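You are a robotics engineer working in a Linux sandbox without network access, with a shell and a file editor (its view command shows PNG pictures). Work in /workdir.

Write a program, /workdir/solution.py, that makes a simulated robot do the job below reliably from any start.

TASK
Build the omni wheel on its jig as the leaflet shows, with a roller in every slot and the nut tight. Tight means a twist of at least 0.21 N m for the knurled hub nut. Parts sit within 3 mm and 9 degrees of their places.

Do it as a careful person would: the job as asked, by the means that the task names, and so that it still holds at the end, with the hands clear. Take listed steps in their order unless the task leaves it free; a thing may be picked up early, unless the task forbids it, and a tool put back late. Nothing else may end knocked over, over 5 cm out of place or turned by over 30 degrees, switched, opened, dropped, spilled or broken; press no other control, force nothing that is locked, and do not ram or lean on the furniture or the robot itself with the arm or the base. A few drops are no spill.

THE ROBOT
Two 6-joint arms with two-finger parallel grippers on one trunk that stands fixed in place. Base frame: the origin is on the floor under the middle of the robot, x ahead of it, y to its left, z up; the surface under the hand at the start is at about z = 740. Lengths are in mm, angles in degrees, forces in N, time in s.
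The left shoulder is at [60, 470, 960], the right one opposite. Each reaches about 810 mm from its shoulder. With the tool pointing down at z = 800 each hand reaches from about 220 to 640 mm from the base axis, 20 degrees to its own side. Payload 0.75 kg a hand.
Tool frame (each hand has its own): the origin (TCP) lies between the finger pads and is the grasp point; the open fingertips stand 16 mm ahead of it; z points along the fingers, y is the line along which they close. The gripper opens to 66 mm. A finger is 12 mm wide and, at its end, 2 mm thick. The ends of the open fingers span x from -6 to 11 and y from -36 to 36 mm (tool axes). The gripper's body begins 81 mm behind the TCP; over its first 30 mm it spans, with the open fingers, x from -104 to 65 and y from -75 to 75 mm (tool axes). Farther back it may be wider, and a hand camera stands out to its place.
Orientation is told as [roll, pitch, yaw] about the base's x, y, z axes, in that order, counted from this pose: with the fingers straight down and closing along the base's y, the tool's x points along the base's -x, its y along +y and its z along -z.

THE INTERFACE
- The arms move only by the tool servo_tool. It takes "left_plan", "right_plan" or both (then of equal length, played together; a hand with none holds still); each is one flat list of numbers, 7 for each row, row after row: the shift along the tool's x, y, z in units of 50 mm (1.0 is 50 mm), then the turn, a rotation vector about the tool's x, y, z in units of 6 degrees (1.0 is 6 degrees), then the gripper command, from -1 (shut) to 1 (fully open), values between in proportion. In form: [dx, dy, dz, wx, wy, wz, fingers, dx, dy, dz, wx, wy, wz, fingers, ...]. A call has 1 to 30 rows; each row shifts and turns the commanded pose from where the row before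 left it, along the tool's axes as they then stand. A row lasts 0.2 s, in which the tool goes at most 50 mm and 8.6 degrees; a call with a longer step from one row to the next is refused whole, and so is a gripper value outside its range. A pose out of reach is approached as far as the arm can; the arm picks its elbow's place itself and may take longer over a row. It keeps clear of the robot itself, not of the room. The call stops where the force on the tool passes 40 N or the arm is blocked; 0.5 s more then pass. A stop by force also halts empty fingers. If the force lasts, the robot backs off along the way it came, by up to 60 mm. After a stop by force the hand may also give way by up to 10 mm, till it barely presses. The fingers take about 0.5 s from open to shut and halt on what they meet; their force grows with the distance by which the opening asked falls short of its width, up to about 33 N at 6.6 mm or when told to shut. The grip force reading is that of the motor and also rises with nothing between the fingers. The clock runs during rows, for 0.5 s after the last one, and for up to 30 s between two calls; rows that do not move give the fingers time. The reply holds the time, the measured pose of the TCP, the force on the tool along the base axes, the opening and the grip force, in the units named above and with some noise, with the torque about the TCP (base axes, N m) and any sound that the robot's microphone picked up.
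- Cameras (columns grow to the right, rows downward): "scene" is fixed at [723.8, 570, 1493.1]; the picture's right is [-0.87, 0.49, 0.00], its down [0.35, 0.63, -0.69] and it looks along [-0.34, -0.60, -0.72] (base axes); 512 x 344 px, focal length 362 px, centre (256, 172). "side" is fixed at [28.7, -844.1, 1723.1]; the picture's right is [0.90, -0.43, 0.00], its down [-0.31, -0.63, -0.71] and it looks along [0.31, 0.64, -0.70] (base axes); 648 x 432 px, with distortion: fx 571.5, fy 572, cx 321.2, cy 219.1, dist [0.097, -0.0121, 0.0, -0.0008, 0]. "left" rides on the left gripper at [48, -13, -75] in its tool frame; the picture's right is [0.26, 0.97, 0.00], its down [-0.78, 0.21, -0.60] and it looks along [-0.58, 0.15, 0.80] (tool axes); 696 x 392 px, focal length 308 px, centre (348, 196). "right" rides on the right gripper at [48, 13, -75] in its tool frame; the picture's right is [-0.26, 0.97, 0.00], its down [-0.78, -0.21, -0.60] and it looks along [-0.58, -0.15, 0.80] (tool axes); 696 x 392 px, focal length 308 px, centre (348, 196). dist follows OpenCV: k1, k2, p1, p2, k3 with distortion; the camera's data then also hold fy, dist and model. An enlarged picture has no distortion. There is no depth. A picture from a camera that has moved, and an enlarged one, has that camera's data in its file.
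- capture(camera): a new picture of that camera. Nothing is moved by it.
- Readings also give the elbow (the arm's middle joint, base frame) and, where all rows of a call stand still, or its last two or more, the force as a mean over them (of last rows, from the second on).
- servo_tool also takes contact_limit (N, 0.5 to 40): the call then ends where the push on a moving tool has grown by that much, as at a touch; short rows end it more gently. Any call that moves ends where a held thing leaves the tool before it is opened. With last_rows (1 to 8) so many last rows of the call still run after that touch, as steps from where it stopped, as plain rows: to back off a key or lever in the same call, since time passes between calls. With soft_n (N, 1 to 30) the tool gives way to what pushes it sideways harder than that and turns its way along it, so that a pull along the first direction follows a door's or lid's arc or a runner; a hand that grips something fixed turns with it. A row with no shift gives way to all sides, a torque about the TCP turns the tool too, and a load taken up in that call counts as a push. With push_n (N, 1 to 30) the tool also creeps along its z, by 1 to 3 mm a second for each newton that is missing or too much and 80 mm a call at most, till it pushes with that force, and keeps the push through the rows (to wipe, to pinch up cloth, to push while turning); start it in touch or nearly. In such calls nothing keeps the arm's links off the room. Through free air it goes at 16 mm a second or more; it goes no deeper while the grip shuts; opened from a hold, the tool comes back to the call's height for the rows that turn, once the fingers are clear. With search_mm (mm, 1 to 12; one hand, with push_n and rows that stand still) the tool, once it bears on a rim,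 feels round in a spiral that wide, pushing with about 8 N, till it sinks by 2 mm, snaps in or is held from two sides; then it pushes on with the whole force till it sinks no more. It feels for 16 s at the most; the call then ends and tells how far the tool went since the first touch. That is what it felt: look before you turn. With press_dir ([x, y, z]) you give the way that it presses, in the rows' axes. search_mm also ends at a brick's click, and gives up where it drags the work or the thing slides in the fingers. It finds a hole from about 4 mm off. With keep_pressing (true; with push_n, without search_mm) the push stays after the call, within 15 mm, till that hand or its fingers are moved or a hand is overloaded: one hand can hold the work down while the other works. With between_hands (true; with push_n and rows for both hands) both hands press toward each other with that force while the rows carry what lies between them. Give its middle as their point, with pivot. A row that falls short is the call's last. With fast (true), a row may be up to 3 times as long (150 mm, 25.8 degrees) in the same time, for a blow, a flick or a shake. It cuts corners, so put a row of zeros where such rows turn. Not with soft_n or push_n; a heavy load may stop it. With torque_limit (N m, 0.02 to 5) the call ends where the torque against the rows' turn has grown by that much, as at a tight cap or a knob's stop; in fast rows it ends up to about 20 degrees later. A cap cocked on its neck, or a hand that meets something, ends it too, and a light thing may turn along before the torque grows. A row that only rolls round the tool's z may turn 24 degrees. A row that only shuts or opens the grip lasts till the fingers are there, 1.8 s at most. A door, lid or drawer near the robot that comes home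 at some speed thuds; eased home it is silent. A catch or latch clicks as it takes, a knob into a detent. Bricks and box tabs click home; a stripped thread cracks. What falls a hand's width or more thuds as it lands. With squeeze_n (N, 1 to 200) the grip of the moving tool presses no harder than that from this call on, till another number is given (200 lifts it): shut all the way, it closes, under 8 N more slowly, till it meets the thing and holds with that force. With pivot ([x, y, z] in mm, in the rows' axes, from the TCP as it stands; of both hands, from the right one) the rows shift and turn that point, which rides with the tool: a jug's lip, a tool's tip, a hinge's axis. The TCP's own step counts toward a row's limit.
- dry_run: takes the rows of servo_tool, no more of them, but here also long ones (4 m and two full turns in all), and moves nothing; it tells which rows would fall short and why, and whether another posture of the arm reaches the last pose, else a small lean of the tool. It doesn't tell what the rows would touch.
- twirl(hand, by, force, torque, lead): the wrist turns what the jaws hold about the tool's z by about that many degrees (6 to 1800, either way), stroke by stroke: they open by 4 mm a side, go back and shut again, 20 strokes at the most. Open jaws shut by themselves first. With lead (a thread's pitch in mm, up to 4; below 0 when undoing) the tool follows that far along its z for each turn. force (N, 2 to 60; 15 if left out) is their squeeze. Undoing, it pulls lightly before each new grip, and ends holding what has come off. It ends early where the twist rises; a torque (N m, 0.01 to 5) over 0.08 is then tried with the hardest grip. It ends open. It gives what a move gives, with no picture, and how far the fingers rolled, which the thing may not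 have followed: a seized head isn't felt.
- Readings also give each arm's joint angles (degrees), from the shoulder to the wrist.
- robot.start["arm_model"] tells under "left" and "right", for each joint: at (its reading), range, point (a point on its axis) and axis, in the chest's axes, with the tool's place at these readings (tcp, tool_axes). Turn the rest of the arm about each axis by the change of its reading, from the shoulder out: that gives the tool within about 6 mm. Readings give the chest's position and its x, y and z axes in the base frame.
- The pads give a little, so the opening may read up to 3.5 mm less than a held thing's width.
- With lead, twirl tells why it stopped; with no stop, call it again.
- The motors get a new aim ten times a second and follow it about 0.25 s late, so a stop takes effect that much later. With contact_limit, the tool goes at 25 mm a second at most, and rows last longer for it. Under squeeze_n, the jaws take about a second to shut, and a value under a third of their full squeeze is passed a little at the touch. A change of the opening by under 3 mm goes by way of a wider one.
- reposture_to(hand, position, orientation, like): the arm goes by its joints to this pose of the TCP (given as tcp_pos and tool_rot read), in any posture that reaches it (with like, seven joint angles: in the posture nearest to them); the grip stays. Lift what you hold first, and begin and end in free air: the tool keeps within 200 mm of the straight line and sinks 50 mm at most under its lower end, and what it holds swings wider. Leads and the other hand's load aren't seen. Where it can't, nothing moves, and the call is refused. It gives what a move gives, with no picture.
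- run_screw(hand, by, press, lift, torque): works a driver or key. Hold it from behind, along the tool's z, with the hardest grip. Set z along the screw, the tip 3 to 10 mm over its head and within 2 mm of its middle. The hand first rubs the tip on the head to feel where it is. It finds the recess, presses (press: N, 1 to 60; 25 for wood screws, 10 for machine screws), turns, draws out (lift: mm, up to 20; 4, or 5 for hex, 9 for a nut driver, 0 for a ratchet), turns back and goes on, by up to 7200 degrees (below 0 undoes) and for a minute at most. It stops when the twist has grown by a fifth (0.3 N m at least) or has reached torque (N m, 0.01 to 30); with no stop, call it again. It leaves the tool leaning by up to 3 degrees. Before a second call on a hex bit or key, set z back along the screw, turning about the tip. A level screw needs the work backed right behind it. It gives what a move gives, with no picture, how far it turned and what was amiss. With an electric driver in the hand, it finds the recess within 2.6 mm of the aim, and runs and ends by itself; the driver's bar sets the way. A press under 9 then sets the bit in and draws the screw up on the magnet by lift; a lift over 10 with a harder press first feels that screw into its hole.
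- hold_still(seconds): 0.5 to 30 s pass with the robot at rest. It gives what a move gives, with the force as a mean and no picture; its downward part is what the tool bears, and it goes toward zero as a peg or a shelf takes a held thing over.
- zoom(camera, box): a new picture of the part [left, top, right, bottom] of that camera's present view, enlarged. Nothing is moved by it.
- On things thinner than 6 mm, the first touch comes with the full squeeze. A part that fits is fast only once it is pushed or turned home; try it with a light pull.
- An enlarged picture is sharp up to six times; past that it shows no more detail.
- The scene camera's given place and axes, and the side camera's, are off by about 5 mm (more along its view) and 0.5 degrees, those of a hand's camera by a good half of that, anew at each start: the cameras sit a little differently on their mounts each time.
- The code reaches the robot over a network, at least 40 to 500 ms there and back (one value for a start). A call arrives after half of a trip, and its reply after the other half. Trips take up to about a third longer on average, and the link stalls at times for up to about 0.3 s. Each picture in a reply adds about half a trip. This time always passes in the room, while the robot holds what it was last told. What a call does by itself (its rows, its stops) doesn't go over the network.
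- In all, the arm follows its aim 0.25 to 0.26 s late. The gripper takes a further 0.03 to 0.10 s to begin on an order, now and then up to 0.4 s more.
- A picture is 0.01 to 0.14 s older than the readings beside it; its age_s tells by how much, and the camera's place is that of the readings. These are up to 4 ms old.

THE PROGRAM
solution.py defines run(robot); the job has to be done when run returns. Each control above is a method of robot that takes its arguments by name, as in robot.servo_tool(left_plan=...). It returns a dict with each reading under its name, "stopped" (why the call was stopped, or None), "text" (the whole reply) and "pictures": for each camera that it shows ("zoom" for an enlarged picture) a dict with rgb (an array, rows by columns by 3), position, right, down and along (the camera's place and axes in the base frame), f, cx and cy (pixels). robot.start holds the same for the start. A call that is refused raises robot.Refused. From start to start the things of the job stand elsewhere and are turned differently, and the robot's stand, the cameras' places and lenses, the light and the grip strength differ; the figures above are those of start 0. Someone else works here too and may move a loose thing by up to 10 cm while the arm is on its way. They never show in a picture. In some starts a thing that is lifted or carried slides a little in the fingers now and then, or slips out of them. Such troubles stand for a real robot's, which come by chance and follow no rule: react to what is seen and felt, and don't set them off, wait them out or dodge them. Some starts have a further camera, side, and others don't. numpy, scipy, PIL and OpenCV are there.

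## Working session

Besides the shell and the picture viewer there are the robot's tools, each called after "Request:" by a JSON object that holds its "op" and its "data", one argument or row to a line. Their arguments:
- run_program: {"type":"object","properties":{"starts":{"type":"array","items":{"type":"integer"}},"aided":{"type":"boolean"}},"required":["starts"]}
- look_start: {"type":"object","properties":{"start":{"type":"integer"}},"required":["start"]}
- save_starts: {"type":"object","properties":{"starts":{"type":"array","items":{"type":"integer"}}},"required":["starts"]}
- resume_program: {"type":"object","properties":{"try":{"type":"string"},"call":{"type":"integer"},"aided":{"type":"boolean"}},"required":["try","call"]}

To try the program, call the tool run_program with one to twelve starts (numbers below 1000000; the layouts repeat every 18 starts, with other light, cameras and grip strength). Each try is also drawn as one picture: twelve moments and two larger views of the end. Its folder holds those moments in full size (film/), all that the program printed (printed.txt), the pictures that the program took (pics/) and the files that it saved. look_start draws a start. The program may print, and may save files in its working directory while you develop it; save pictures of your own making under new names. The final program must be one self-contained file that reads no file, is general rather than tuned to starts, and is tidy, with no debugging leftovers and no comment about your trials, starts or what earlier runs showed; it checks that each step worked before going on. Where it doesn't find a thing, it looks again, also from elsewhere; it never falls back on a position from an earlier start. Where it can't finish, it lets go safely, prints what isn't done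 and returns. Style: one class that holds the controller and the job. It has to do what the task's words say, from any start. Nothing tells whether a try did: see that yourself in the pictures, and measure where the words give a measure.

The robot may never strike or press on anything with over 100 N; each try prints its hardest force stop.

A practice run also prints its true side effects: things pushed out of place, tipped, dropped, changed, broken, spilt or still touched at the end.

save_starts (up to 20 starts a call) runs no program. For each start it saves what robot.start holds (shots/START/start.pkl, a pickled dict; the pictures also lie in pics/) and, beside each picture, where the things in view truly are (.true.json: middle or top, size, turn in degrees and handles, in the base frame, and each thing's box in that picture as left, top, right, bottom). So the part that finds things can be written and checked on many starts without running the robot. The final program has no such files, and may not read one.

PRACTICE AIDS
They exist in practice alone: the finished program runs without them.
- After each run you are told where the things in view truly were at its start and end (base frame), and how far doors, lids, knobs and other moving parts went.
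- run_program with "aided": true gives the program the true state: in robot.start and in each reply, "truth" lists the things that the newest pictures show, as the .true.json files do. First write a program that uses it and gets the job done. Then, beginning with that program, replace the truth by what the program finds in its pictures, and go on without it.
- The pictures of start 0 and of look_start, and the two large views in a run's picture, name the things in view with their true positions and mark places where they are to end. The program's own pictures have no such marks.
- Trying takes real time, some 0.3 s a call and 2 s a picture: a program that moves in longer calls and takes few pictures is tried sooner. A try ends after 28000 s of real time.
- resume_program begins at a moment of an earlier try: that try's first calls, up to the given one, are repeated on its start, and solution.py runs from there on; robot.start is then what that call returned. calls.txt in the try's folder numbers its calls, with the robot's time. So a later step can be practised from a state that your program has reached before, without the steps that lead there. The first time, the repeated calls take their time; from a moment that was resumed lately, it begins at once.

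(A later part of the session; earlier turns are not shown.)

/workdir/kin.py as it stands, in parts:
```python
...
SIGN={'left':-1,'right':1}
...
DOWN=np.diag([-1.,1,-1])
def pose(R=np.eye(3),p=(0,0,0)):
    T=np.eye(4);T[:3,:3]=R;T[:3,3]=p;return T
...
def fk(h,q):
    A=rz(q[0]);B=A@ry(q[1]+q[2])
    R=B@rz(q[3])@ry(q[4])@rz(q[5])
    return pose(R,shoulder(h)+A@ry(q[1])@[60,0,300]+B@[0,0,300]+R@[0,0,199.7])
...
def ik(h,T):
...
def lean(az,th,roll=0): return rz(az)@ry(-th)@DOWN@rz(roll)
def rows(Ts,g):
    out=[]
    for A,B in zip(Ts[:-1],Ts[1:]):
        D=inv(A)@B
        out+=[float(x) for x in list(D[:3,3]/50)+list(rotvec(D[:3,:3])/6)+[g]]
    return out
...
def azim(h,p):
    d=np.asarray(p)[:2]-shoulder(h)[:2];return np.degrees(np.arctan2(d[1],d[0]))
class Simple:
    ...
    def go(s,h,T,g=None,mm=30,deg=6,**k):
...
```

```bash
cd /workdir && cat vis.py && cat parts.py
```

```text
import numpy as np, cv2, json
from kin import *

def ring(r,z,n=36,phase=0.):
    a=np.radians(phase+np.arange(n)*360/n)
    return np.c_[r*np.cos(a),r*np.sin(a),np.full(n,float(z))]
def hexagon(flats,z): return ring(flats/np.sqrt(3),z,6)
def loft(rings,closed=False):
    """Triangles of a skin over counter-clockwise rings that run up the outside."""
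    n,m=len(rings[0]),len(rings);F=[]
    for k in range(m if closed else m-1):
        a,b=k*n,(k+1)%m*n
        for i in range(n):
            j=(i+1)%n;F+=[(a+i,a+j,b+j),(a+i,b+j,b+i)]
    if not closed:
        t=(m-1)*n
        for i in range(1,n-1): F+=[(0,i+1,i),(t,t+i,t+i+1)]
    return np.concatenate(rings),np.array(F)
def moved(solid,T): return apply(T,solid[0]),solid[1]
class Mesh:
    def __init__(s,solids,sharp=24):
        off=np.cumsum([0]+[len(v) for v,f in solids])
        s.V=np.concatenate([v for v,f in solids]);s.F=np.concatenate([f+o for (v,f),o in zip(solids,off)])
        A,B,C=s.V[s.F].transpose(1,0,2);N=np.cross(B-A,C-A);s.N=N/(np.linalg.norm(N,axis=1)[:,None]+1e-12)
        s.D=(s.N*A).sum(1)
        E=np.sort(np.c_[s.F.ravel(),np.roll(s.F,-1,1).ravel()],1);o=np.lexsort(E.T)
        E=E[o][::2];G=(o//3).reshape(-1,2);c=(s.N[G[:,0]]*s.N[G[:,1]]).sum(1)
        k=c<0.99995;s.E=E[k];s.G=G[k];s.sharp=c[k]<np.cos(np.radians(sharp))
class Pic:
    def __init__(s,p):
        s.rgb=p['rgb'];s.f=p['f'];s.c=np.array([p['cx'],p['cy']])-0.5;s.T=campose(p)
        u,_,v=np.linalg.svd(s.T[:3,:3]);s.T[:3,:3]=u@v
        s.h,s.w=s.rgb.shape[:2]
        im=np.sqrt(s.rgb.astype(np.float32)+4)*16
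        s.im=cv2.GaussianBlur(im,(0,0),0.7)
    def px(s,P): return P[...,:2]/P[...,2:]*s.f+s.c
    def ray(s,uv):
        uv=np.asarray(uv,float);return np.concatenate([(uv-s.c)/s.f,np.ones(uv.shape[:-1]+(1,))],-1)
def load(f):
    p=json.load(open(f[:-4]+'.json'));p={k:(np.array(v) if isinstance(v,list) else v) for k,v in p.items()}
    p['rgb']=cv2.imread(f)[...,::-1].copy();return p
def hidden(P,scene,eps=0.25):
    out=np.zeros(len(P),bool)
    if not len(P): return out
    Q=(P*(1-eps/np.linalg.norm(P,axis=1))[:,None]).astype(np.float32)
    for m,T in scene:
        eye=inv(T)[:3,3];tri=apply(T,m.V)[m.F[m.N@eye-m.D>1e-3]]
        if not len(tri): continue
        A,B,C=tri.transpose(1,0,2);det=(A*np.cross(B,C)).sum(1)[:,None]
        ok=np.abs(det[:,0])>1e-6
        a,b,c=[Q@(np.cross(u,v)[ok]/det[ok]).T.astype(np.float32) for u,v in ((B,C),(C,A),(A,B))]
        out|=((np.minimum(np.minimum(a,b),c)>0)&(a+b+c>1)).any(1)
    return out
def samples(pic,m,T,scene,step=5,margin=3):
    """edge index, fraction along the edge, normals in the picture"""
    eye=inv(T)[:3,3];front=(m.N@eye-m.D>0)[m.G]
    k=np.flatnonzero((front[:,0]!=front[:,1])|(front[:,0]&m.sharp))
    V=apply(T,m.V);k=k[(V[m.E[k]][...,2]>8).all(1)]
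    a,b=pic.px(V[m.E[k,0]]),pic.px(V[m.E[k,1]]);L=np.linalg.norm(b-a,axis=1)
    cum=np.r_[0,np.cumsum(L)];at=np.arange(step/2,cum[-1],step);i=np.searchsorted(cum,at)-1
    t=(at-cum[i])/L[i];e=k[i];P=V[m.E[e,0]]*(1-t[:,None])+V[m.E[e,1]]*t[:,None]
    uv=pic.px(P);d=(b-a)[i]/L[i,None]
    ok=(uv>margin).all(1)&(uv<[pic.w-1-margin,pic.h-1-margin]).all(1)
    ok[ok]=~hidden(P[ok],scene)
    return e[ok],t[ok],np.c_[-d[ok,1],d[ok,0]]
def points(m,e,t): return m.V[m.E[e,0]]*(1-t[:,None])+m.V[m.E[e,1]]*t[:,None]
def profiles(pic,uv,n,reach):
    s=np.arange(-reach-1,reach+1.01,0.5);tan=np.c_[-n[:,1],n[:,0]];acc=0
    for w in (-1.5,0,1.5):
        g=(uv[:,None]+s[None,:,None]*n[:,None]+w*tan[:,None]).astype(np.float32)
        acc=acc+cv2.remap(pic.im,g[...,0],g[...,1],cv2.INTER_LINEAR,borderMode=cv2.BORDER_REPLICATE)/3
    return s[1:-1],np.linalg.norm(acc[:,2:]-acc[:,:-2],axis=2)
def peaks(pic,uv,n,reach,K=4,floor=2.5):
    s,g=profiles(pic,uv,n,reach)
    l,c,r=g[:,:-2],g[:,1:-1],g[:,2:]
    st=np.where((c>=l)&(c>r)&(c>floor),c,0);sub=s[1:-1]+0.25*(l-r)/np.minimum(l-2*c+r,-1e-6)
    o=np.argsort(-st,1)[:,:K]
    return np.take_along_axis(sub,o,1),np.take_along_axis(st,o,1)
def draw(pic,items,scene=None,scale=2,step=3):
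    im=cv2.resize(pic.rgb[...,::-1],None,fx=scale,fy=scale,interpolation=cv2.INTER_CUBIC)
    for m,T in items:
        e,t,n=samples(pic,m,T,scene or items,step)
        for u in (pic.px(apply(T,points(m,e,t)))+0.5)*scale-0.5:
            cv2.circle(im,(int(round(u[0]*8)),int(round(u[1]*8))),5,(0,255,0),-1,cv2.LINE_AA,3)
    return im
def orient_maps(pic,blur=1.5,sat=8):
    im=cv2.GaussianBlur(pic.im,(0,0),blur)
    gx=cv2.Sobel(im,cv2.CV_32F,1,0)/8;gy=cv2.Sobel(im,cv2.CV_32F,0,1)/8
    xx,yy,xy=(gx*gx).sum(2),(gy*gy).sum(2),(gx*gy).sum(2);w=1/(xx+yy+(sat/blur)**2)
    return cv2.GaussianBlur(np.dstack([(xx-yy)*w,2*xy*w]),(0,0),blur)
def best_shift(O,uv,n,R):
    P=cv2.copyMakeBorder(O,R,R,R,R,cv2.BORDER_CONSTANT);a,b=P[...,0].copy(),P[...,1].copy();S=np.zeros((2*R+1,2*R+1),np.float32)
    for (u,v),c,s in zip(np.round(uv).astype(int),n[:,0]**2-n[:,1]**2,2*n[:,0]*n[:,1]):
        S+=np.float32(c)*a[v:v+2*R+1,u:u+2*R+1]+np.float32(s)*b[v:v+2*R+1,u:u+2*R+1]
    j,i=np.unravel_index(S.argmax(),S.shape);return np.array([i-R,j-R]),S.max()/max(len(uv),1)
from vis import *
def box(x0,x1,y0,y1,z0,z1): return loft([np.array([[x0,y0,z],[x1,y0,z],[x1,y1,z],[x0,y1,z]],float) for z in (z0,z1)])
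def tooth(profile,half,z0=0.):
    return loft([np.array([[r,-half(r),z0],[r,half(r),z0],[r,half(r),z],[r,-half(r),z]]) for r,z in profile])
def hub(p): return [loft([hexagon(28-2*p['c0'],0),hexagon(28,p['c0h']),hexagon(28,p['fl'])]),
    loft([hexagon(p['sh'],p['fl']),hexagon(p['sh'],p['z1']),hexagon(p['sh2'],p['z2'])]),
    loft([ring(p['st'],p['z2'],20),ring(p['st'],p['z3'],20),ring(p['st2'],p['top'],20)])]
HUB=dict(c0=0.1,c0h=0.2,fl=8,sh=16,z1=43,sh2=12,z2=46,st=3.9,z3=66,st2=3,top=66.6)
def slotted(p):
    half=lambda r:p['w0']+(r-50)*p['k']
    a,b=p['rn']-p['nw'],p['rn']+p['nw'];e=0.01;zc=p['zc'];c=p['cs'];zt=p['zt']
    prof=[(p['r0'],p['z0'],p['z0']-e,e),(p['r1'],p['z0'],p['z0']-e,e),(p['r1']+e,zt,zc,c),(a-p['ch'],zt,zc,c),(a,zc,zc-e,e),(a+e,p['zn'],p['zn']-e,e),(b-e,p['zn'],p['zn']-e,e),(b,zc,zc-e,e),(b+p['ch'],zt,zc,c),(p['r2'],zt,zc,c)]
    t=loft([np.array([[r,-half(r),0],[r,half(r),0],[r,half(r),zs],[r,half(r)-c,z],[r,c-half(r),z],[r,-half(r),zs]]) for r,z,zs,c in prof])
    return [loft([ring(p['R'],0,48),ring(p['R'],p['th'],48)]),
        loft([hexagon(p['bo'],p['th']),hexagon(p['bo'],p['H']),hexagon(p['hole'],p['H']),hexagon(p['hole'],p['th'])],True)]+[moved(t,pose(rz(15+30*k))) for k in range(12)]
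SLOT=dict(w0=5.4,k=0.268,rn=52.5,nw=2.6,r0=37,z0=5,r1=46.5,zt=16,ch=1.4,zc=14,zn=9,r2=59,R=40,th=4,bo=29.2,H=16,hole=16.75,cs=1.2)
def spoked(p):
    half=lambda r:p['w0']+(r-50)*p['k']
    t=tooth([(p['r0'],p['zt']),(p['r2'],p['zt'])],half)
    return [loft([ring(p['R'],p['zd'],48),ring(p['R'],p['zt'],48)]),
        loft([ring(p['bo'],p['zt']),ring(p['bo'],p['H']),ring(p['hole'],p['H']),ring(p['hole'],p['zt'])],True)]+[moved(t,pose(rz(15+30*k))) for k in range(12)]
SPOK=dict(w0=5.2,k=0.268,r0=39.8,r2=59,zt=7.6,zd=3.6,R=40,bo=16,H=19.6,hole=9.9)
def socket(p): return [loft([hexagon(p['out'],p['b']),hexagon(p['out'],p['H']),hexagon(p['ch'],p['H']),hexagon(p['in'],p['zc']),hexagon(p['in'],p['b'])],True)]
def jig(p): return socket(p)+[box(-p['x'],p['x'],-p['y'],p['y'],0,p['b'])]
JIG=dict(out=69,b=6,H=15.4,ch=31.4,zc=13.6,x=78,y=78);JIG['in']=29
def collar(p): return [loft([ring(15,0),ring(15,p['H']-p['c']),ring(15-p['c'],p['H']),ring(p['h2'],p['H']),ring(p['h'],p['H']-p['c']),ring(p['h'],0)],True)]
COL=dict(H=9,c=0.6,h=4.5,h2=5)
def nut(p): return [loft([ring(p['R'],0),ring(p['R'],p['H']),ring(p['h'],p['H']),ring(p['h'],0)],True)]
NUT=dict(R=16,H=12,h=4.6)
def roller(p):
    X=pose(ry(90));w=p['w']
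    pr=[(p['rf'],-p['wf']),(p['re'],-w),(10,-p['wm']),(10,p['wm']),(p['re'],w),(p['rf'],p['wf'])]
    return [moved(loft([ring(r,z,32) for r,z in pr]),X),moved(loft([ring(p['pin'],-11,16),ring(p['pin'],11,16)]),X)]
ROL=dict(w=5.8,re=9.2,wm=2,pin=2,rf=7,wf=6.8)
```

```bash
cd /workdir && cat track.py && cat solution.py && cat t7.py
```

```text
from vis import *
class Frame:
    def __init__(s,T,parent=None,sigma=None):
        s.T=T.copy();s.parent=parent;s.loosen(sigma)
    def loosen(s,sigma):
        s.prior=s.T.copy();s.sigma=None if sigma is None else np.maximum(np.array(sigma,float),1e-3)
    def world(s): return s.T if s.parent is None else s.parent.world()@s.T
    def chain(s): return [s]+([] if s.parent is None else s.parent.chain())
def twist(T): return np.r_[T[:3,3],rotvec(T[:3,:3])]
def step(d): return pose(turn(d[3:]),d[:3])
class Fit:
    """views: (pic, camera frame); bodies: (mesh, frame); screens hide but are not fitted"""
    def __init__(s,views,bodies,screens=()):
        s.views,s.bodies,s.screens=views,bodies,list(screens)
        s.free=list(dict.fromkeys(f for _,g in views+bodies for f in g.chain() if f.sigma is not None))
    def sample(s,count=500):
        s.sets=[]
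        for pic,cam in s.views:
            C=inv(cam.world());scene=[(m,C@f.world()) for m,f in s.bodies+s.screens]
            for (m,f),(_,T) in zip(s.bodies,scene):
                e,t,n=samples(pic,m,T,scene,5)
                if len(e)>count: k=np.linspace(0,len(e)-1,count).astype(int);e,t,n=e[k],t[k],n[k]
                if len(e): s.sets.append((pic,cam,f,points(m,e,t),n))
    def project(s,pic,cam,f,X):
        C=cam.world();W=apply(f.world(),X);P=apply(inv(C),W);return W,P,pic.px(P)
    def jac(s,pic,cam,f,X,n):
        W,P,uv=s.project(pic,cam,f,X)
        g=np.c_[n,-(n*P[:,:2]).sum(1)/P[:,2]]*(pic.f/P[:,2:])@cam.world()[:3,:3].T
        J=np.zeros((len(X),6*len(s.free)));a,b=f.chain(),cam.chain()
        for i,q in enumerate(s.free):
            sign=(q in a)-(q in b)
            if sign:
                T=q.world();l=g@T[:3,:3]*sign
                J[:,6*i:6*i+6]=np.c_[l,np.cross(apply(inv(T),W),l)*np.pi/180]
        return J,uv
    def solve(s,rows):
        w=np.concatenate([f.sigma**-2 for f in s.free]);H=np.diag(w)
        b=-w*np.concatenate([twist(inv(f.prior)@f.T) for f in s.free])
        for J,r,W in rows: H=H+J.T@(J*W[:,None]);b=b+J.T@(W*r)
        s.cov=np.linalg.inv(H);d=s.cov@b
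        for i,f in enumerate(s.free): f.T=f.T@step(d[6*i:6*i+6])
    def snap(s,mm,blur=2.0):
        s.sample(250);rows=[];score=[]
        for pic,cam,f,X,n in s.sets:
            _,P,uv=s.project(pic,cam,f,X)
            sh,sc=best_shift(pic.orient(blur),uv,n,int(min(mm*pic.f/P[:,2].mean(),220))+1);score.append(sc)
            rows.append((pic,cam,f,X[::4],uv[::4]+sh))
        for _ in range(2):
            R=[]
            for pic,cam,f,X,goal in rows:
                for ax in range(2):
                    J,uv=s.jac(pic,cam,f,X,np.tile(np.eye(2)[ax],(len(X),1)));R.append((J,(goal-uv)[:,ax],np.full(len(X),0.3/len(X))))
            s.solve(R)
        return np.mean(score) if score else 0
    def refine(s,sched=(6,4,3,2,1.4,1,0.8)):
        for k,sg in enumerate(sched):
            if k%2==0 and k<len(sched)-1: s.sample()
            found=[]
            for pic,cam,f,X,n in s.sets:
                uv=s.project(pic,cam,f,X)[2];found.append((uv,)+peaks(pic,uv,n,int(3*sg+2)))
            for _ in range(2):
                rows=[];s.hit={}
                for (pic,cam,f,X,n),(uv0,off,st) in zip(s.sets,found):
                    J,uv=s.jac(pic,cam,f,X,n);off=off-((uv-uv0)*n).sum(1)[:,None]
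                    w=np.minimum(st,25)*np.exp(-off**2/2/(1.5*sg)**2);j=w.argmax(1);i=np.arange(len(j));r=off[i,j]
                    rows.append((J,r,w[i,j]/(w.sum(1)+3)/(1+(r/sg)**2)/sg**2*0.25))
                    s.hit.setdefault(f,[]).append((np.abs(r)<1.2)&(st[i,j]>0))
                s.solve(rows)
        return s
    def share(s,f):
        h=np.concatenate(s.hit.get(f,[[False]]));return h.mean(),int(h.sum())
    def show(s,scale=1):
        o=[]
        for pic,cam in s.views:
            C=inv(cam.world());scene=[(m,C@f.world()) for m,f in s.bodies+s.screens]
            o.append(draw(pic,scene[:len(s.bodies)],scene,scale,4))
        return o
def _orient(s,blur):
    if not hasattr(s,'O'): s.O={}
    if blur not in s.O: s.O[blur]=orient_maps(s,blur)
    return s.O[blur]
Pic.orient=_orient
def finger_solids(w,secs):
    a=[np.array([[x0,y0+w/2,z],[x1,y0+w/2,z],[x2,y1+w/2,z],[x3,y1+w/2,z]]) for z,x0,x1,x2,x3,y0,y1 in secs]
    return [loft(a),loft([(r*[1,-1,1])[::-1] for r in a])]
TIP=[(-22,-14.3,20.5,15.7,-18,3.2,17.7),(16,-2.45,8.5,7.8,-2.45,0.05,1.45)]
SCREEN=[(-70,-24,23,23,-24,4.5,28),(-50,-28,31,31,-28,4.5,28),(-40,-28,31,31,-28,4.2,28),(-31,-22,25,25,-22,3.3,24),(-22,-15,21.3,17,-19,2.7,18.7),(16.7,-3,9,8.5,-3,-0.3,1.9)]
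import sys;sys.path.insert(0,'/workdir')
from kin import *
import pickle,time,cv2
def findjig(st):
    p=st['pictures']['scene'];hsv=cv2.cvtColor(p['rgb'],cv2.COLOR_RGB2HSV)
    m=((hsv[...,0]>4)&(hsv[...,0]<13)&(hsv[...,1]>140)&(hsv[...,2]>140)).astype(np.uint8)
    m=cv2.morphologyEx(m,cv2.MORPH_OPEN,np.ones((3,3)));n,l,stt,c=cv2.connectedComponentsWithStats(m)
    for i in range(1,n):
        d=p['along']+p['right']*(c[i][0]-p['cx'])/p['f']+p['down']*(c[i][1]-p['cy'])/p['f'];P=p['position']+d*(755-p['position'][2])/d[2]
        if stt[i,4]>100 and 300<P[0]<700 and abs(P[1])<150: return P
def run(robot):
    print('T0',time.time())
    s=Simple(robot);log=[];J=findjig(robot.start);rng=np.random.default_rng(1)
    def rec(h,tag,pic=False):
        p=robot.zoom(camera=h,box=[170,0,520,197])['pictures']['zoom'] if pic else None
        r={k:v for k,v in s.r.items() if k not in('truth',)}
        log.append((h,tag,s.cmd[h].copy(),r,p))
    def lookpose(h,P,az,th,roll,dist):
        R=lean(az,th,roll);d=np.array([0,-0.42,1]);d=d/np.linalg.norm(d)*dist
        return pose(R,P-R@apply(s.mount[h],d))
    s.go('left',pose(lean(-30,0),[300,300,1000]))
    for h in ('right','left'):
        az=azim(h,J);T=lookpose(h,J,az,28,0,190)
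        s.go(h,T);rec(h,'base',True);q=ik(h,T);print(q)
        for j in range(6):
            amp=[1.5,2,2,4,3,4][j]
            for k,a in enumerate([-1,-0.5,0,0.1,0.2,1,0.5,0,-0.1,-0.2]):
                if h=='left' and k in(1,3,4,6,8,9): continue
                s.go(h,fk(h,q+np.eye(6)[j]*a*amp));rec(h,('j',j,a),k in(2,7) and h=='right')
        n=0
        while n<14:
            T=lookpose(h,J,az+rng.uniform(-50,50),rng.uniform(0,45),rng.uniform(-100,100),rng.uniform(170,330));q=ik(h,T)
            if q is None or q[1]>67 or q[2]<20 or abs(q[3])>100 or q[4]<15 or abs(q[5])>140 or T[2,3]<835: continue
            s.go(h,T);rec(h,'rand',True);n+=1
        s.go(h,pose(lean(30*SIGN[h],0),[300,-300*SIGN[h],1000]));rec(h,'home')
    pickle.dump((J,robot.start,log),open('log.pkl','wb'))
    print('T1',time.time())
from track import *
import pickle
from scipy.optimize import least_squares
np.set_printoptions(precision=2,suppress=True,linewidth=190)
def gravity(q):
    a=np.radians(q[1]+11.3);b=np.radians(q[1]+q[2]);R=fk('right',q)[:3,:3];A=rz(q[0]);B=A@ry(q[1]+q[2])
    ax=[A[:,1],A[:,1],B[:,2],(B@rz(q[3]))[:,1],R[:,2]]
    tq=[np.cross(R[:,2],[0,0,-1])@x for x in ax];tx=[np.cross(R[:,0],[0,0,-1])@x for x in ax]
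    return np.array([0,0.55*np.sin(a)+0.35*np.sin(b)+0.1*tq[0],0.75*np.sin(b)+0.25*tq[1],tq[2],tq[3],tx[4]])
for mode in ('off','off+g','off+g+base'):
  for sn in (1,4,10):
    D=pickle.load(open(f'v/cal{sn}.pkl','rb'));D=[d for d in D if d[1] in('rand','base') or d[1][1]==0]
    def res(x,raw=False):
        o=[];Jg=pose(rz(x[2]),[x[0],x[1],0]);c=pose(np.eye(3),[560,0,740]);Jg=c@Jg@inv(c)@pose(np.eye(3),[0,0,0])
        for h,tag,r,T,sh,M in D:
            p=x[3:27] if h=='right' else x[27:51]
            Tr=read_pose(r,h);q=ik(h,Tr)
            S=pose(np.eye(3),shoulder(h))
            P=S@step(p[18:24])@inv(S)@fk(h,q+p[:6]+p[6:12]*gravity(q))@step(p[12:18])
            e=twist(inv(P@M)@Jg@T@M);o.append(e)
        o=np.array(o)
        if raw: return o
        sg=np.r_[[2]*6,[2 if 'g' in mode else 1e-3]*6,3,3,3,.4,.4,.4,[3 if 'base' in mode else 1e-3]*3,[.5 if 'base' in mode else 1e-3]*3]
        return np.r_[(o/[.3,.3,.3,.1,.1,.1]).ravel(),x[:3]/[10,10,3],x[3:27]/sg,x[27:]/sg]
    x=least_squares(res,np.zeros(51)).x
    print(mode,sn,res(x,True).std(0),x[:3]);print('   R',x[3:27]);print('   L',x[27:])
```

```bash
cd /workdir && ls start0/pics v runs runs/00*| head -150
```

```text
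runs:
002_start0
003_start0
004_start0
005_start0
006_start0
007_start1
007_start10
007_start4

runs/002_start0:
calls.txt
film
film.png
pics
printed.txt
solution.py

runs/003_start0:
calls.txt
film
film.png
pics
printed.txt
solution.py

runs/004_start0:
calls.txt
film
film.png
pics
printed.txt
solution.py

runs/005_start0:
calls.txt
film
film.png
pics
printed.txt
solution.py

runs/006_start0:
calls.txt
film
film.png
log.pkl
pics
printed.txt
solution.py

runs/007_start1:
calls.txt
film
film.png
log.pkl
pics
printed.txt
solution.py

runs/007_start10:
calls.txt
film
film.png
log.pkl
pics
printed.txt
solution.py

runs/007_start4:
calls.txt
film
film.png
log.pkl
pics
printed.txt
solution.py

start0/pics:
000_left.json
000_left.png
000_right.json
000_right.png
000_scene.json
000_scene.png
000_side.json
000_side.png

v:
a.png
b.png
c.png
cal1.pkl
cal10.pkl
cal4.pkl
d.png
e.png
f.png
g.png
```

View /workdir/start0/pics/000_scene.png

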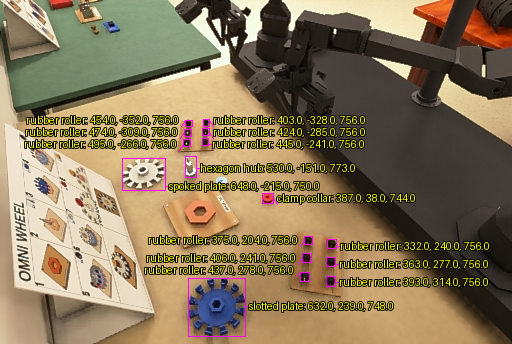

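View /workdir/start0/pics/000_side.png

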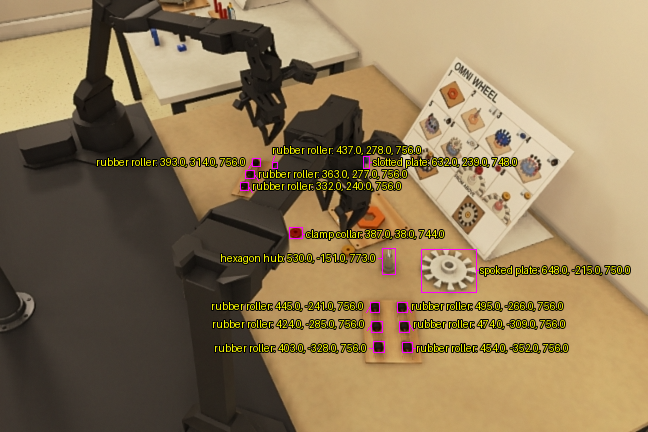

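```bash
cd /workdir && ls runs/004_start0/pics runs/005_start0/pics runs/003_start0/pics runs/002_start0/pics | grep -v json | tr '\n' ' '; cat mont.py; cat t5.py
```

```text
runs/002_start0/pics: 000_left.png 000_right.png 000_scene.png 000_side.png 001_zoom.png 002_zoom.png 003_zoom.png 004_zoom.png 005_zoom.png 006_zoom.png 007_zoom.png 008_zoom.png 009_zoom.png 010_zoom.png 011_zoom.png 012_zoom.png  runs/003_start0/pics: 000_left.png 000_right.png 000_scene.png 000_side.png 049_right.png  runs/004_start0/pics: 000_left.png 000_right.png 000_scene.png 000_side.png 002_right.png 003_zoom.png 005_right.png 006_zoom.png 009_right.png 010_zoom.png 012_right.png 013_zoom.png 016_right.png 017_zoom.png 019_right.png 020_zoom.png 023_right.png 024_zoom.png 026_right.png 027_zoom.png 028_zoom.png 029_zoom.png 033_left.png 034_zoom.png 035_zoom.png 038_left.png 039_zoom.png 040_zoom.png 042_left.png 043_zoom.png 044_zoom.png 045_zoom.png 048_left.png 050_left.png  runs/005_start0/pics: 000_left.png 000_right.png 000_scene.png 000_side.png 003_zoom.png 006_zoom.png 010_zoom.png 013_zoom.png 017_zoom.png 021_zoom.png 024_zoom.png 028_zoom.png 031_zoom.png 032_zoom.png 033_zoom.png 034_zoom.png 037_left.png 039_left.png 040_zoom.png 041_zoom.png 042_zoom.png 046_right.png 047_zoom.png 049_right.png 050_zoom.png 053_zoom.png 055_zoom.png 056_zoom.png 059_zoom.png 060_zoom.png 061_zoom.png 062_zoom.png import sys,cv2,numpy as np
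def mont(files,out,cols=2,w=None):
    ims=[cv2.imread(f) if isinstance(f,str) else f for f in files]
    if w: ims=[cv2.resize(i,(w,int(i.shape[0]*w/i.shape[1])),interpolation=cv2.INTER_AREA if w<i.shape[1] else cv2.INTER_CUBIC) for i in ims]
    H=max(i.shape[0] for i in ims);W=max(i.shape[1] for i in ims)
    rows=(len(ims)+cols-1)//cols
    o=np.zeros((rows*H,cols*W,3),np.uint8)
    for k,i in enumerate(ims):
        o[k//cols*H:k//cols*H+i.shape[0],k%cols*W:k%cols*W+i.shape[1]]=i
        if isinstance(files[k],str): cv2.putText(o,files[k].split('/')[-1][:-4],(k%cols*W+3,k//cols*H+12),0,0.4,(0,255,0),1)
    cv2.imwrite(out,o)
if __name__=='__main__':
    mont(sys.argv[4:],sys.argv[1],int(sys.argv[2]),int(sys.argv[3]) or None)
from track import *
from parts import *
from mont import mont
import pickle,sys,time
np.set_printoptions(precision=2,suppress=True,linewidth=190)
JIG.update(out=68,b=6,H=15.6,ch=30.9,zc=13.8,x=75,y=75);JIG['in']=28.7
mj=Mesh(socket(JIG));o=[]
for sn in (1,4,10):
    J,st,log=pickle.load(open(f'runs/007_start{sn}/log.pkl','rb'));out=[];yaw=None;t0=time.time()
    for h,tag,cmd,r,p in log:
        if p is None: continue
        pic=Pic(p);tool=Frame(read_pose(r,h),None,[8,8,8,3,3,3]);cam=Frame(inv(tool.T)@pic.T,tool)
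        scr=[(Mesh(finger_solids(66,SCREEN)),tool)];best=None
        for y in ([-90+k for k in range(-24,25,8)] if yaw is None else [yaw]):
            jf=Frame(pose(rz(y),[J[0],J[1],740]));tool.T=tool.prior.copy()
            F=Fit([(pic,cam)],[(mj,jf)],scr);F.snap(30);F.snap(6);F.refine((8,6,4,3,2,1.4,1,0.8))
            if best is None or F.share(jf)[0]>best[0][0]: best=(F.share(jf),tool.T.copy(),jf,F.show()[0],y)
        if yaw is None: yaw=best[4]-rotvec(best[1][:3,:3]@tool.prior[:3,:3].T)[2]; print('yaw',yaw);continue
        out.append((h,tag,r,best[1],best[0],cam.T))
        if tag=='rand' and len(o)<6: o.append(best[3])
        if sn==1: print(h,tag,best[0],best[1][:3,3]-tool.prior[:3,3],rotvec(best[1][:3,:3]@tool.prior[:3,:3].T),read_q(r,h))
    pickle.dump(out,open(f'v/cal{sn}.pkl','wb'));print(time.time()-t0)
mont(o,'v/a.png',2)
```

```bash
cd /workdir && python3 mont.py v/a.png 3 520 runs/004_start0/pics/0{03,06,10,13,17,20,24,27,28,34,39,43}_zoom.png && python3 mont.py v/b.png 3 520 runs/005_start0/pics/0{03,06,10,13,17,21,24,28,31,40,47,53}_zoom.png
```

```text
(no output)
```

View /workdir/v/a.png

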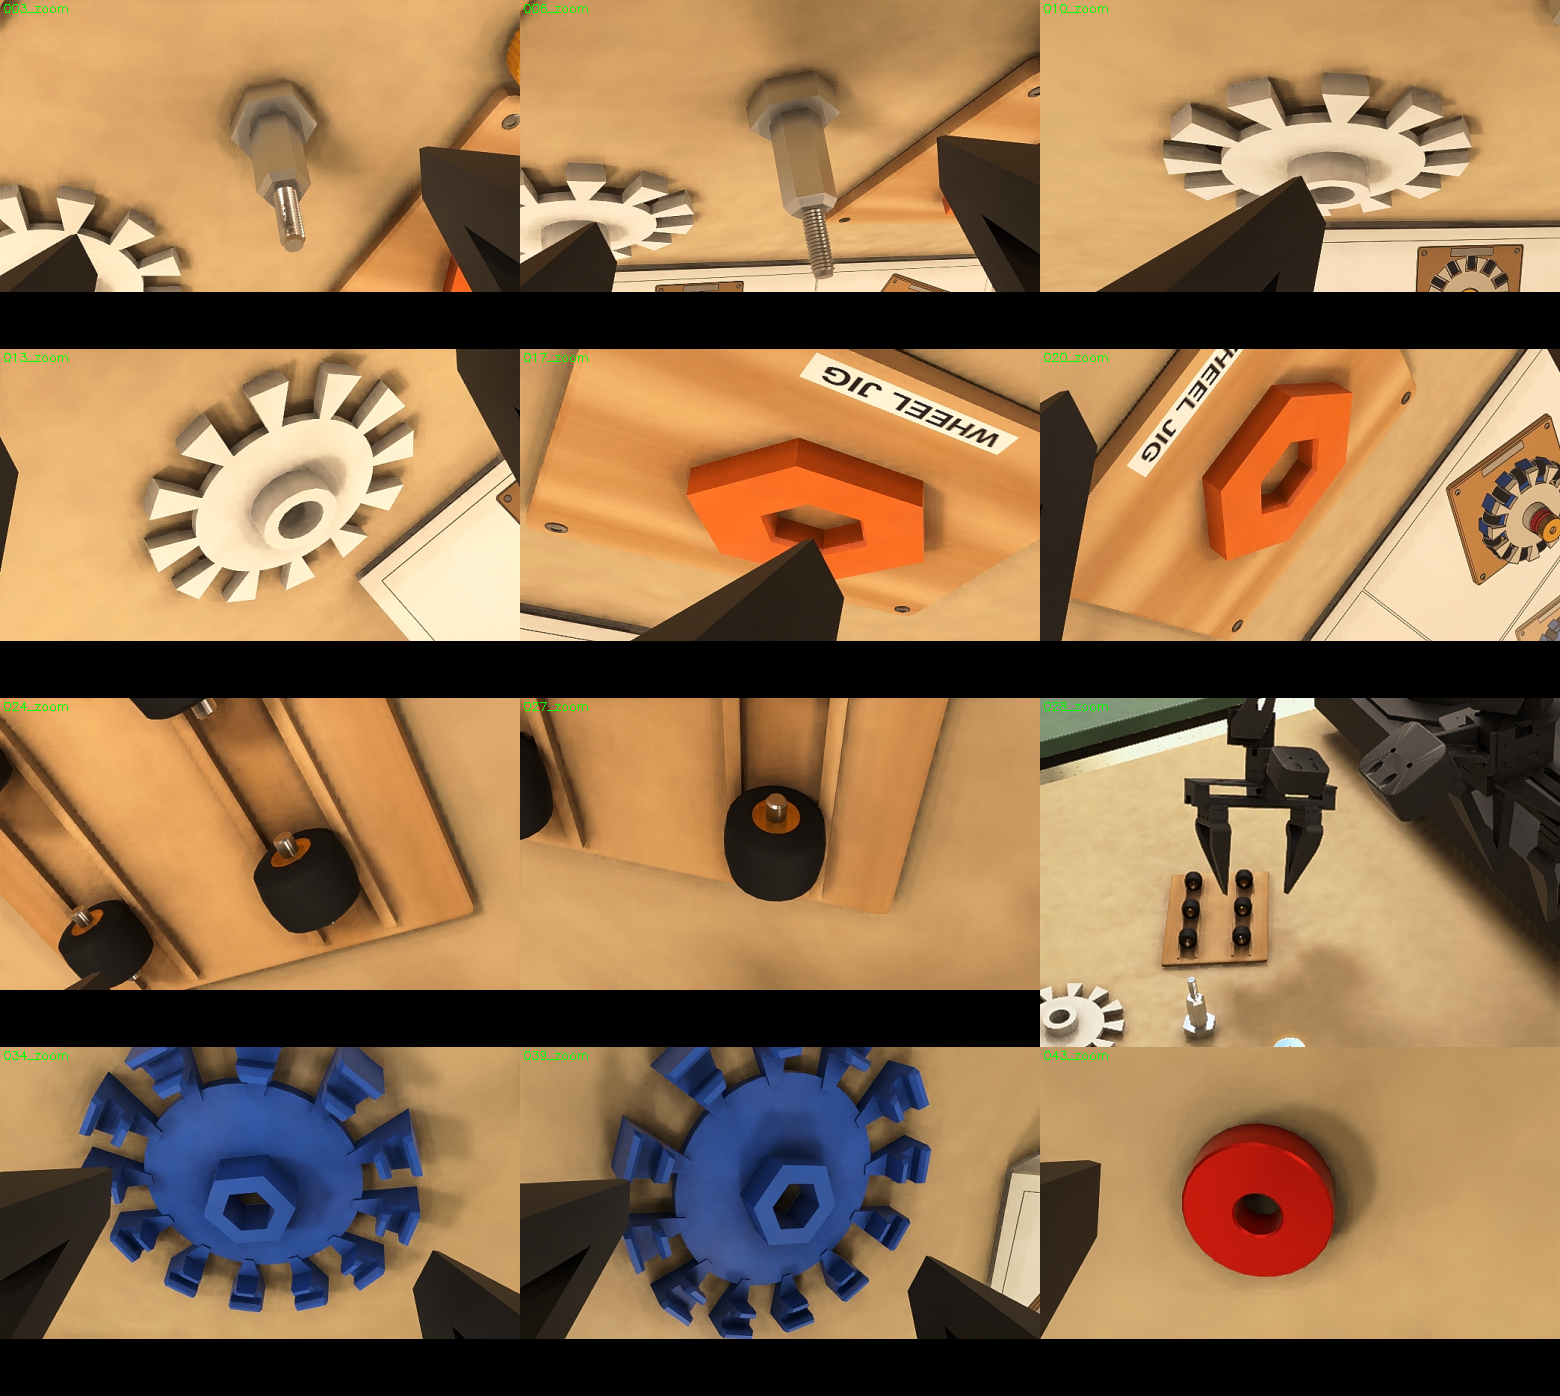

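View /workdir/v/b.png

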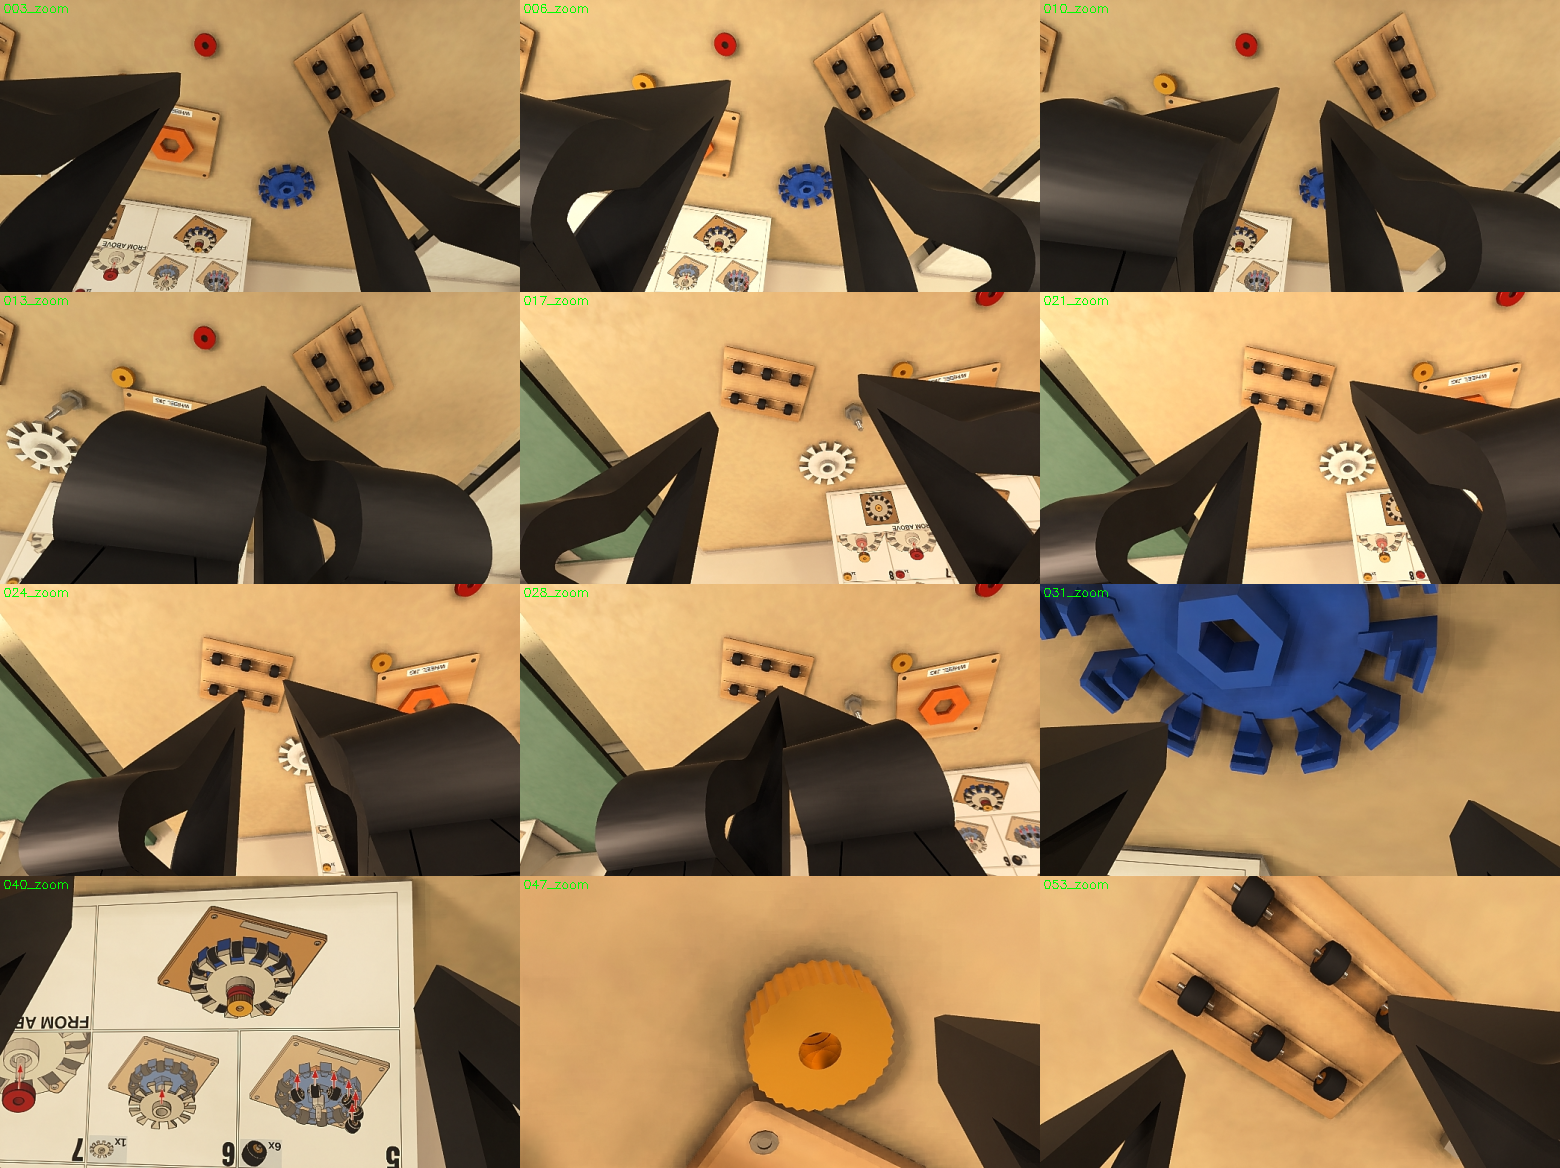

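```bash
cd /workdir && python3 mont.py v/a.png 2 760 runs/005_start0/pics/037_left.png runs/005_start0/pics/04{0,1,2}_zoom.png runs/002_start0/pics/00{1,2}_zoom.png
```

```text
(no output)
```

View /workdir/v/a.png

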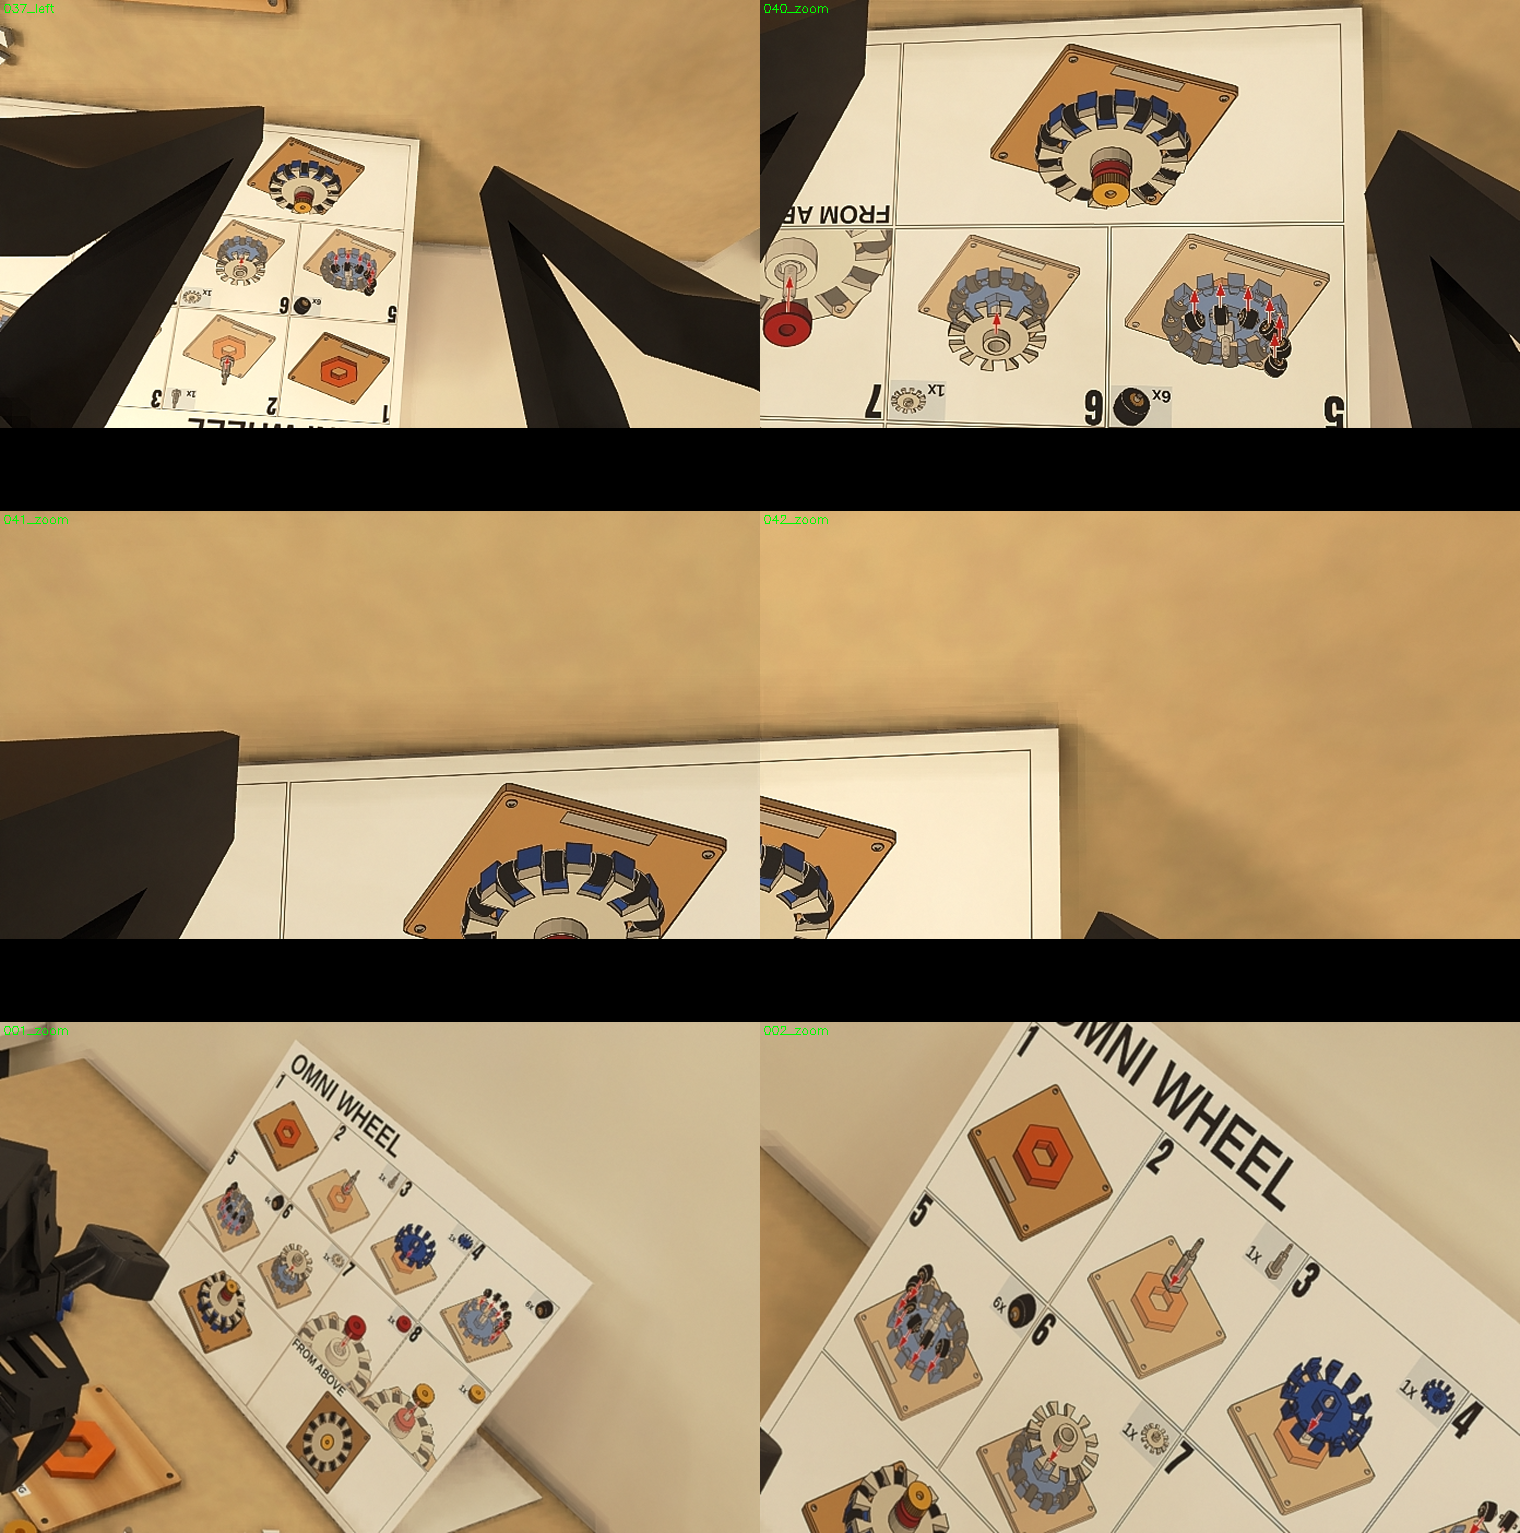

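```bash
cd /workdir && cat > solution.py <<'EOF'
import sys;sys.path.insert(0,'/workdir')
from kin import *
import pickle,time
def rpy(R): return [float(x) for x in Rot.from_matrix(R@DOWN.T).as_euler('xyz',degrees=True)]
def run(robot):
    s=Simple(robot);log=[];rng=np.random.default_rng(2)
    def rec(h,tag):
        r={k:v for k,v in s.r.items() if k not in('truth','pictures')}
        log.append((h,tag,s.cmd[h].copy(),r))
    def repo(h,T):
        s.r=robot.reposture_to(hand=h,position=[float(x) for x in T[:3,3]],orientation=rpy(T[:3,:3]));s.cmd[h]=T;rec(h,'repo');print(s.r['text'][:300])
    def jgo(h,q,n=1):
        q0=ik(h,s.cmd[h]);Ts=[s.cmd[h]]+[fk(h,q0+(q-q0)*(i+1)/n) for i in range(n)]
        s.r=robot.servo_tool(**{h+'_plan':rows(Ts,1.)});s.cmd[h]=Ts[-1]
    for h in ('left','right'): repo(h,pose(lean(30*SIGN[h],0),[300,-300*SIGN[h],1000]))
    for h in ('right','left'):
        n=0
        while n<12:
            P=np.array([rng.uniform(380,600),-SIGN[h]*rng.uniform(-20,300),rng.uniform(850,900)])
            T=pose(lean(azim(h,P)+rng.uniform(-30,30),rng.uniform(0,45),rng.uniform(-90,90)),P);q=ik(h,T)
            if q is None or q[1]>67 or q[2]<20 or abs(q[3])>100 or q[4]<20 or abs(q[5])>140: continue
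            n+=1;s.go(h,T);rec(h,'arrive');sg=rng.choice([-1,1],6)
            jgo(h,q-sg*1.5,3);jgo(h,q+sg*1.5,6);rec(h,('slow',sg))
            if n%3==0: s.r=robot.hold_still(seconds=2);rec(h,('hold',sg))
            q=q+sg*1.5
            for d in (0.05,0.05,0.1,0.2):
                q=q+sg*d;jgo(h,q);rec(h,('inc',sg,d))
            q=q-sg*3;jgo(h,q,2);rec(h,('quick',-sg))
        s.go(h,pose(lean(30*SIGN[h],0),[300,-300*SIGN[h],1000]));rec(h,'home')
    pickle.dump(log,open('log.pkl','wb'))
EOF
```

```text
(no output)
```

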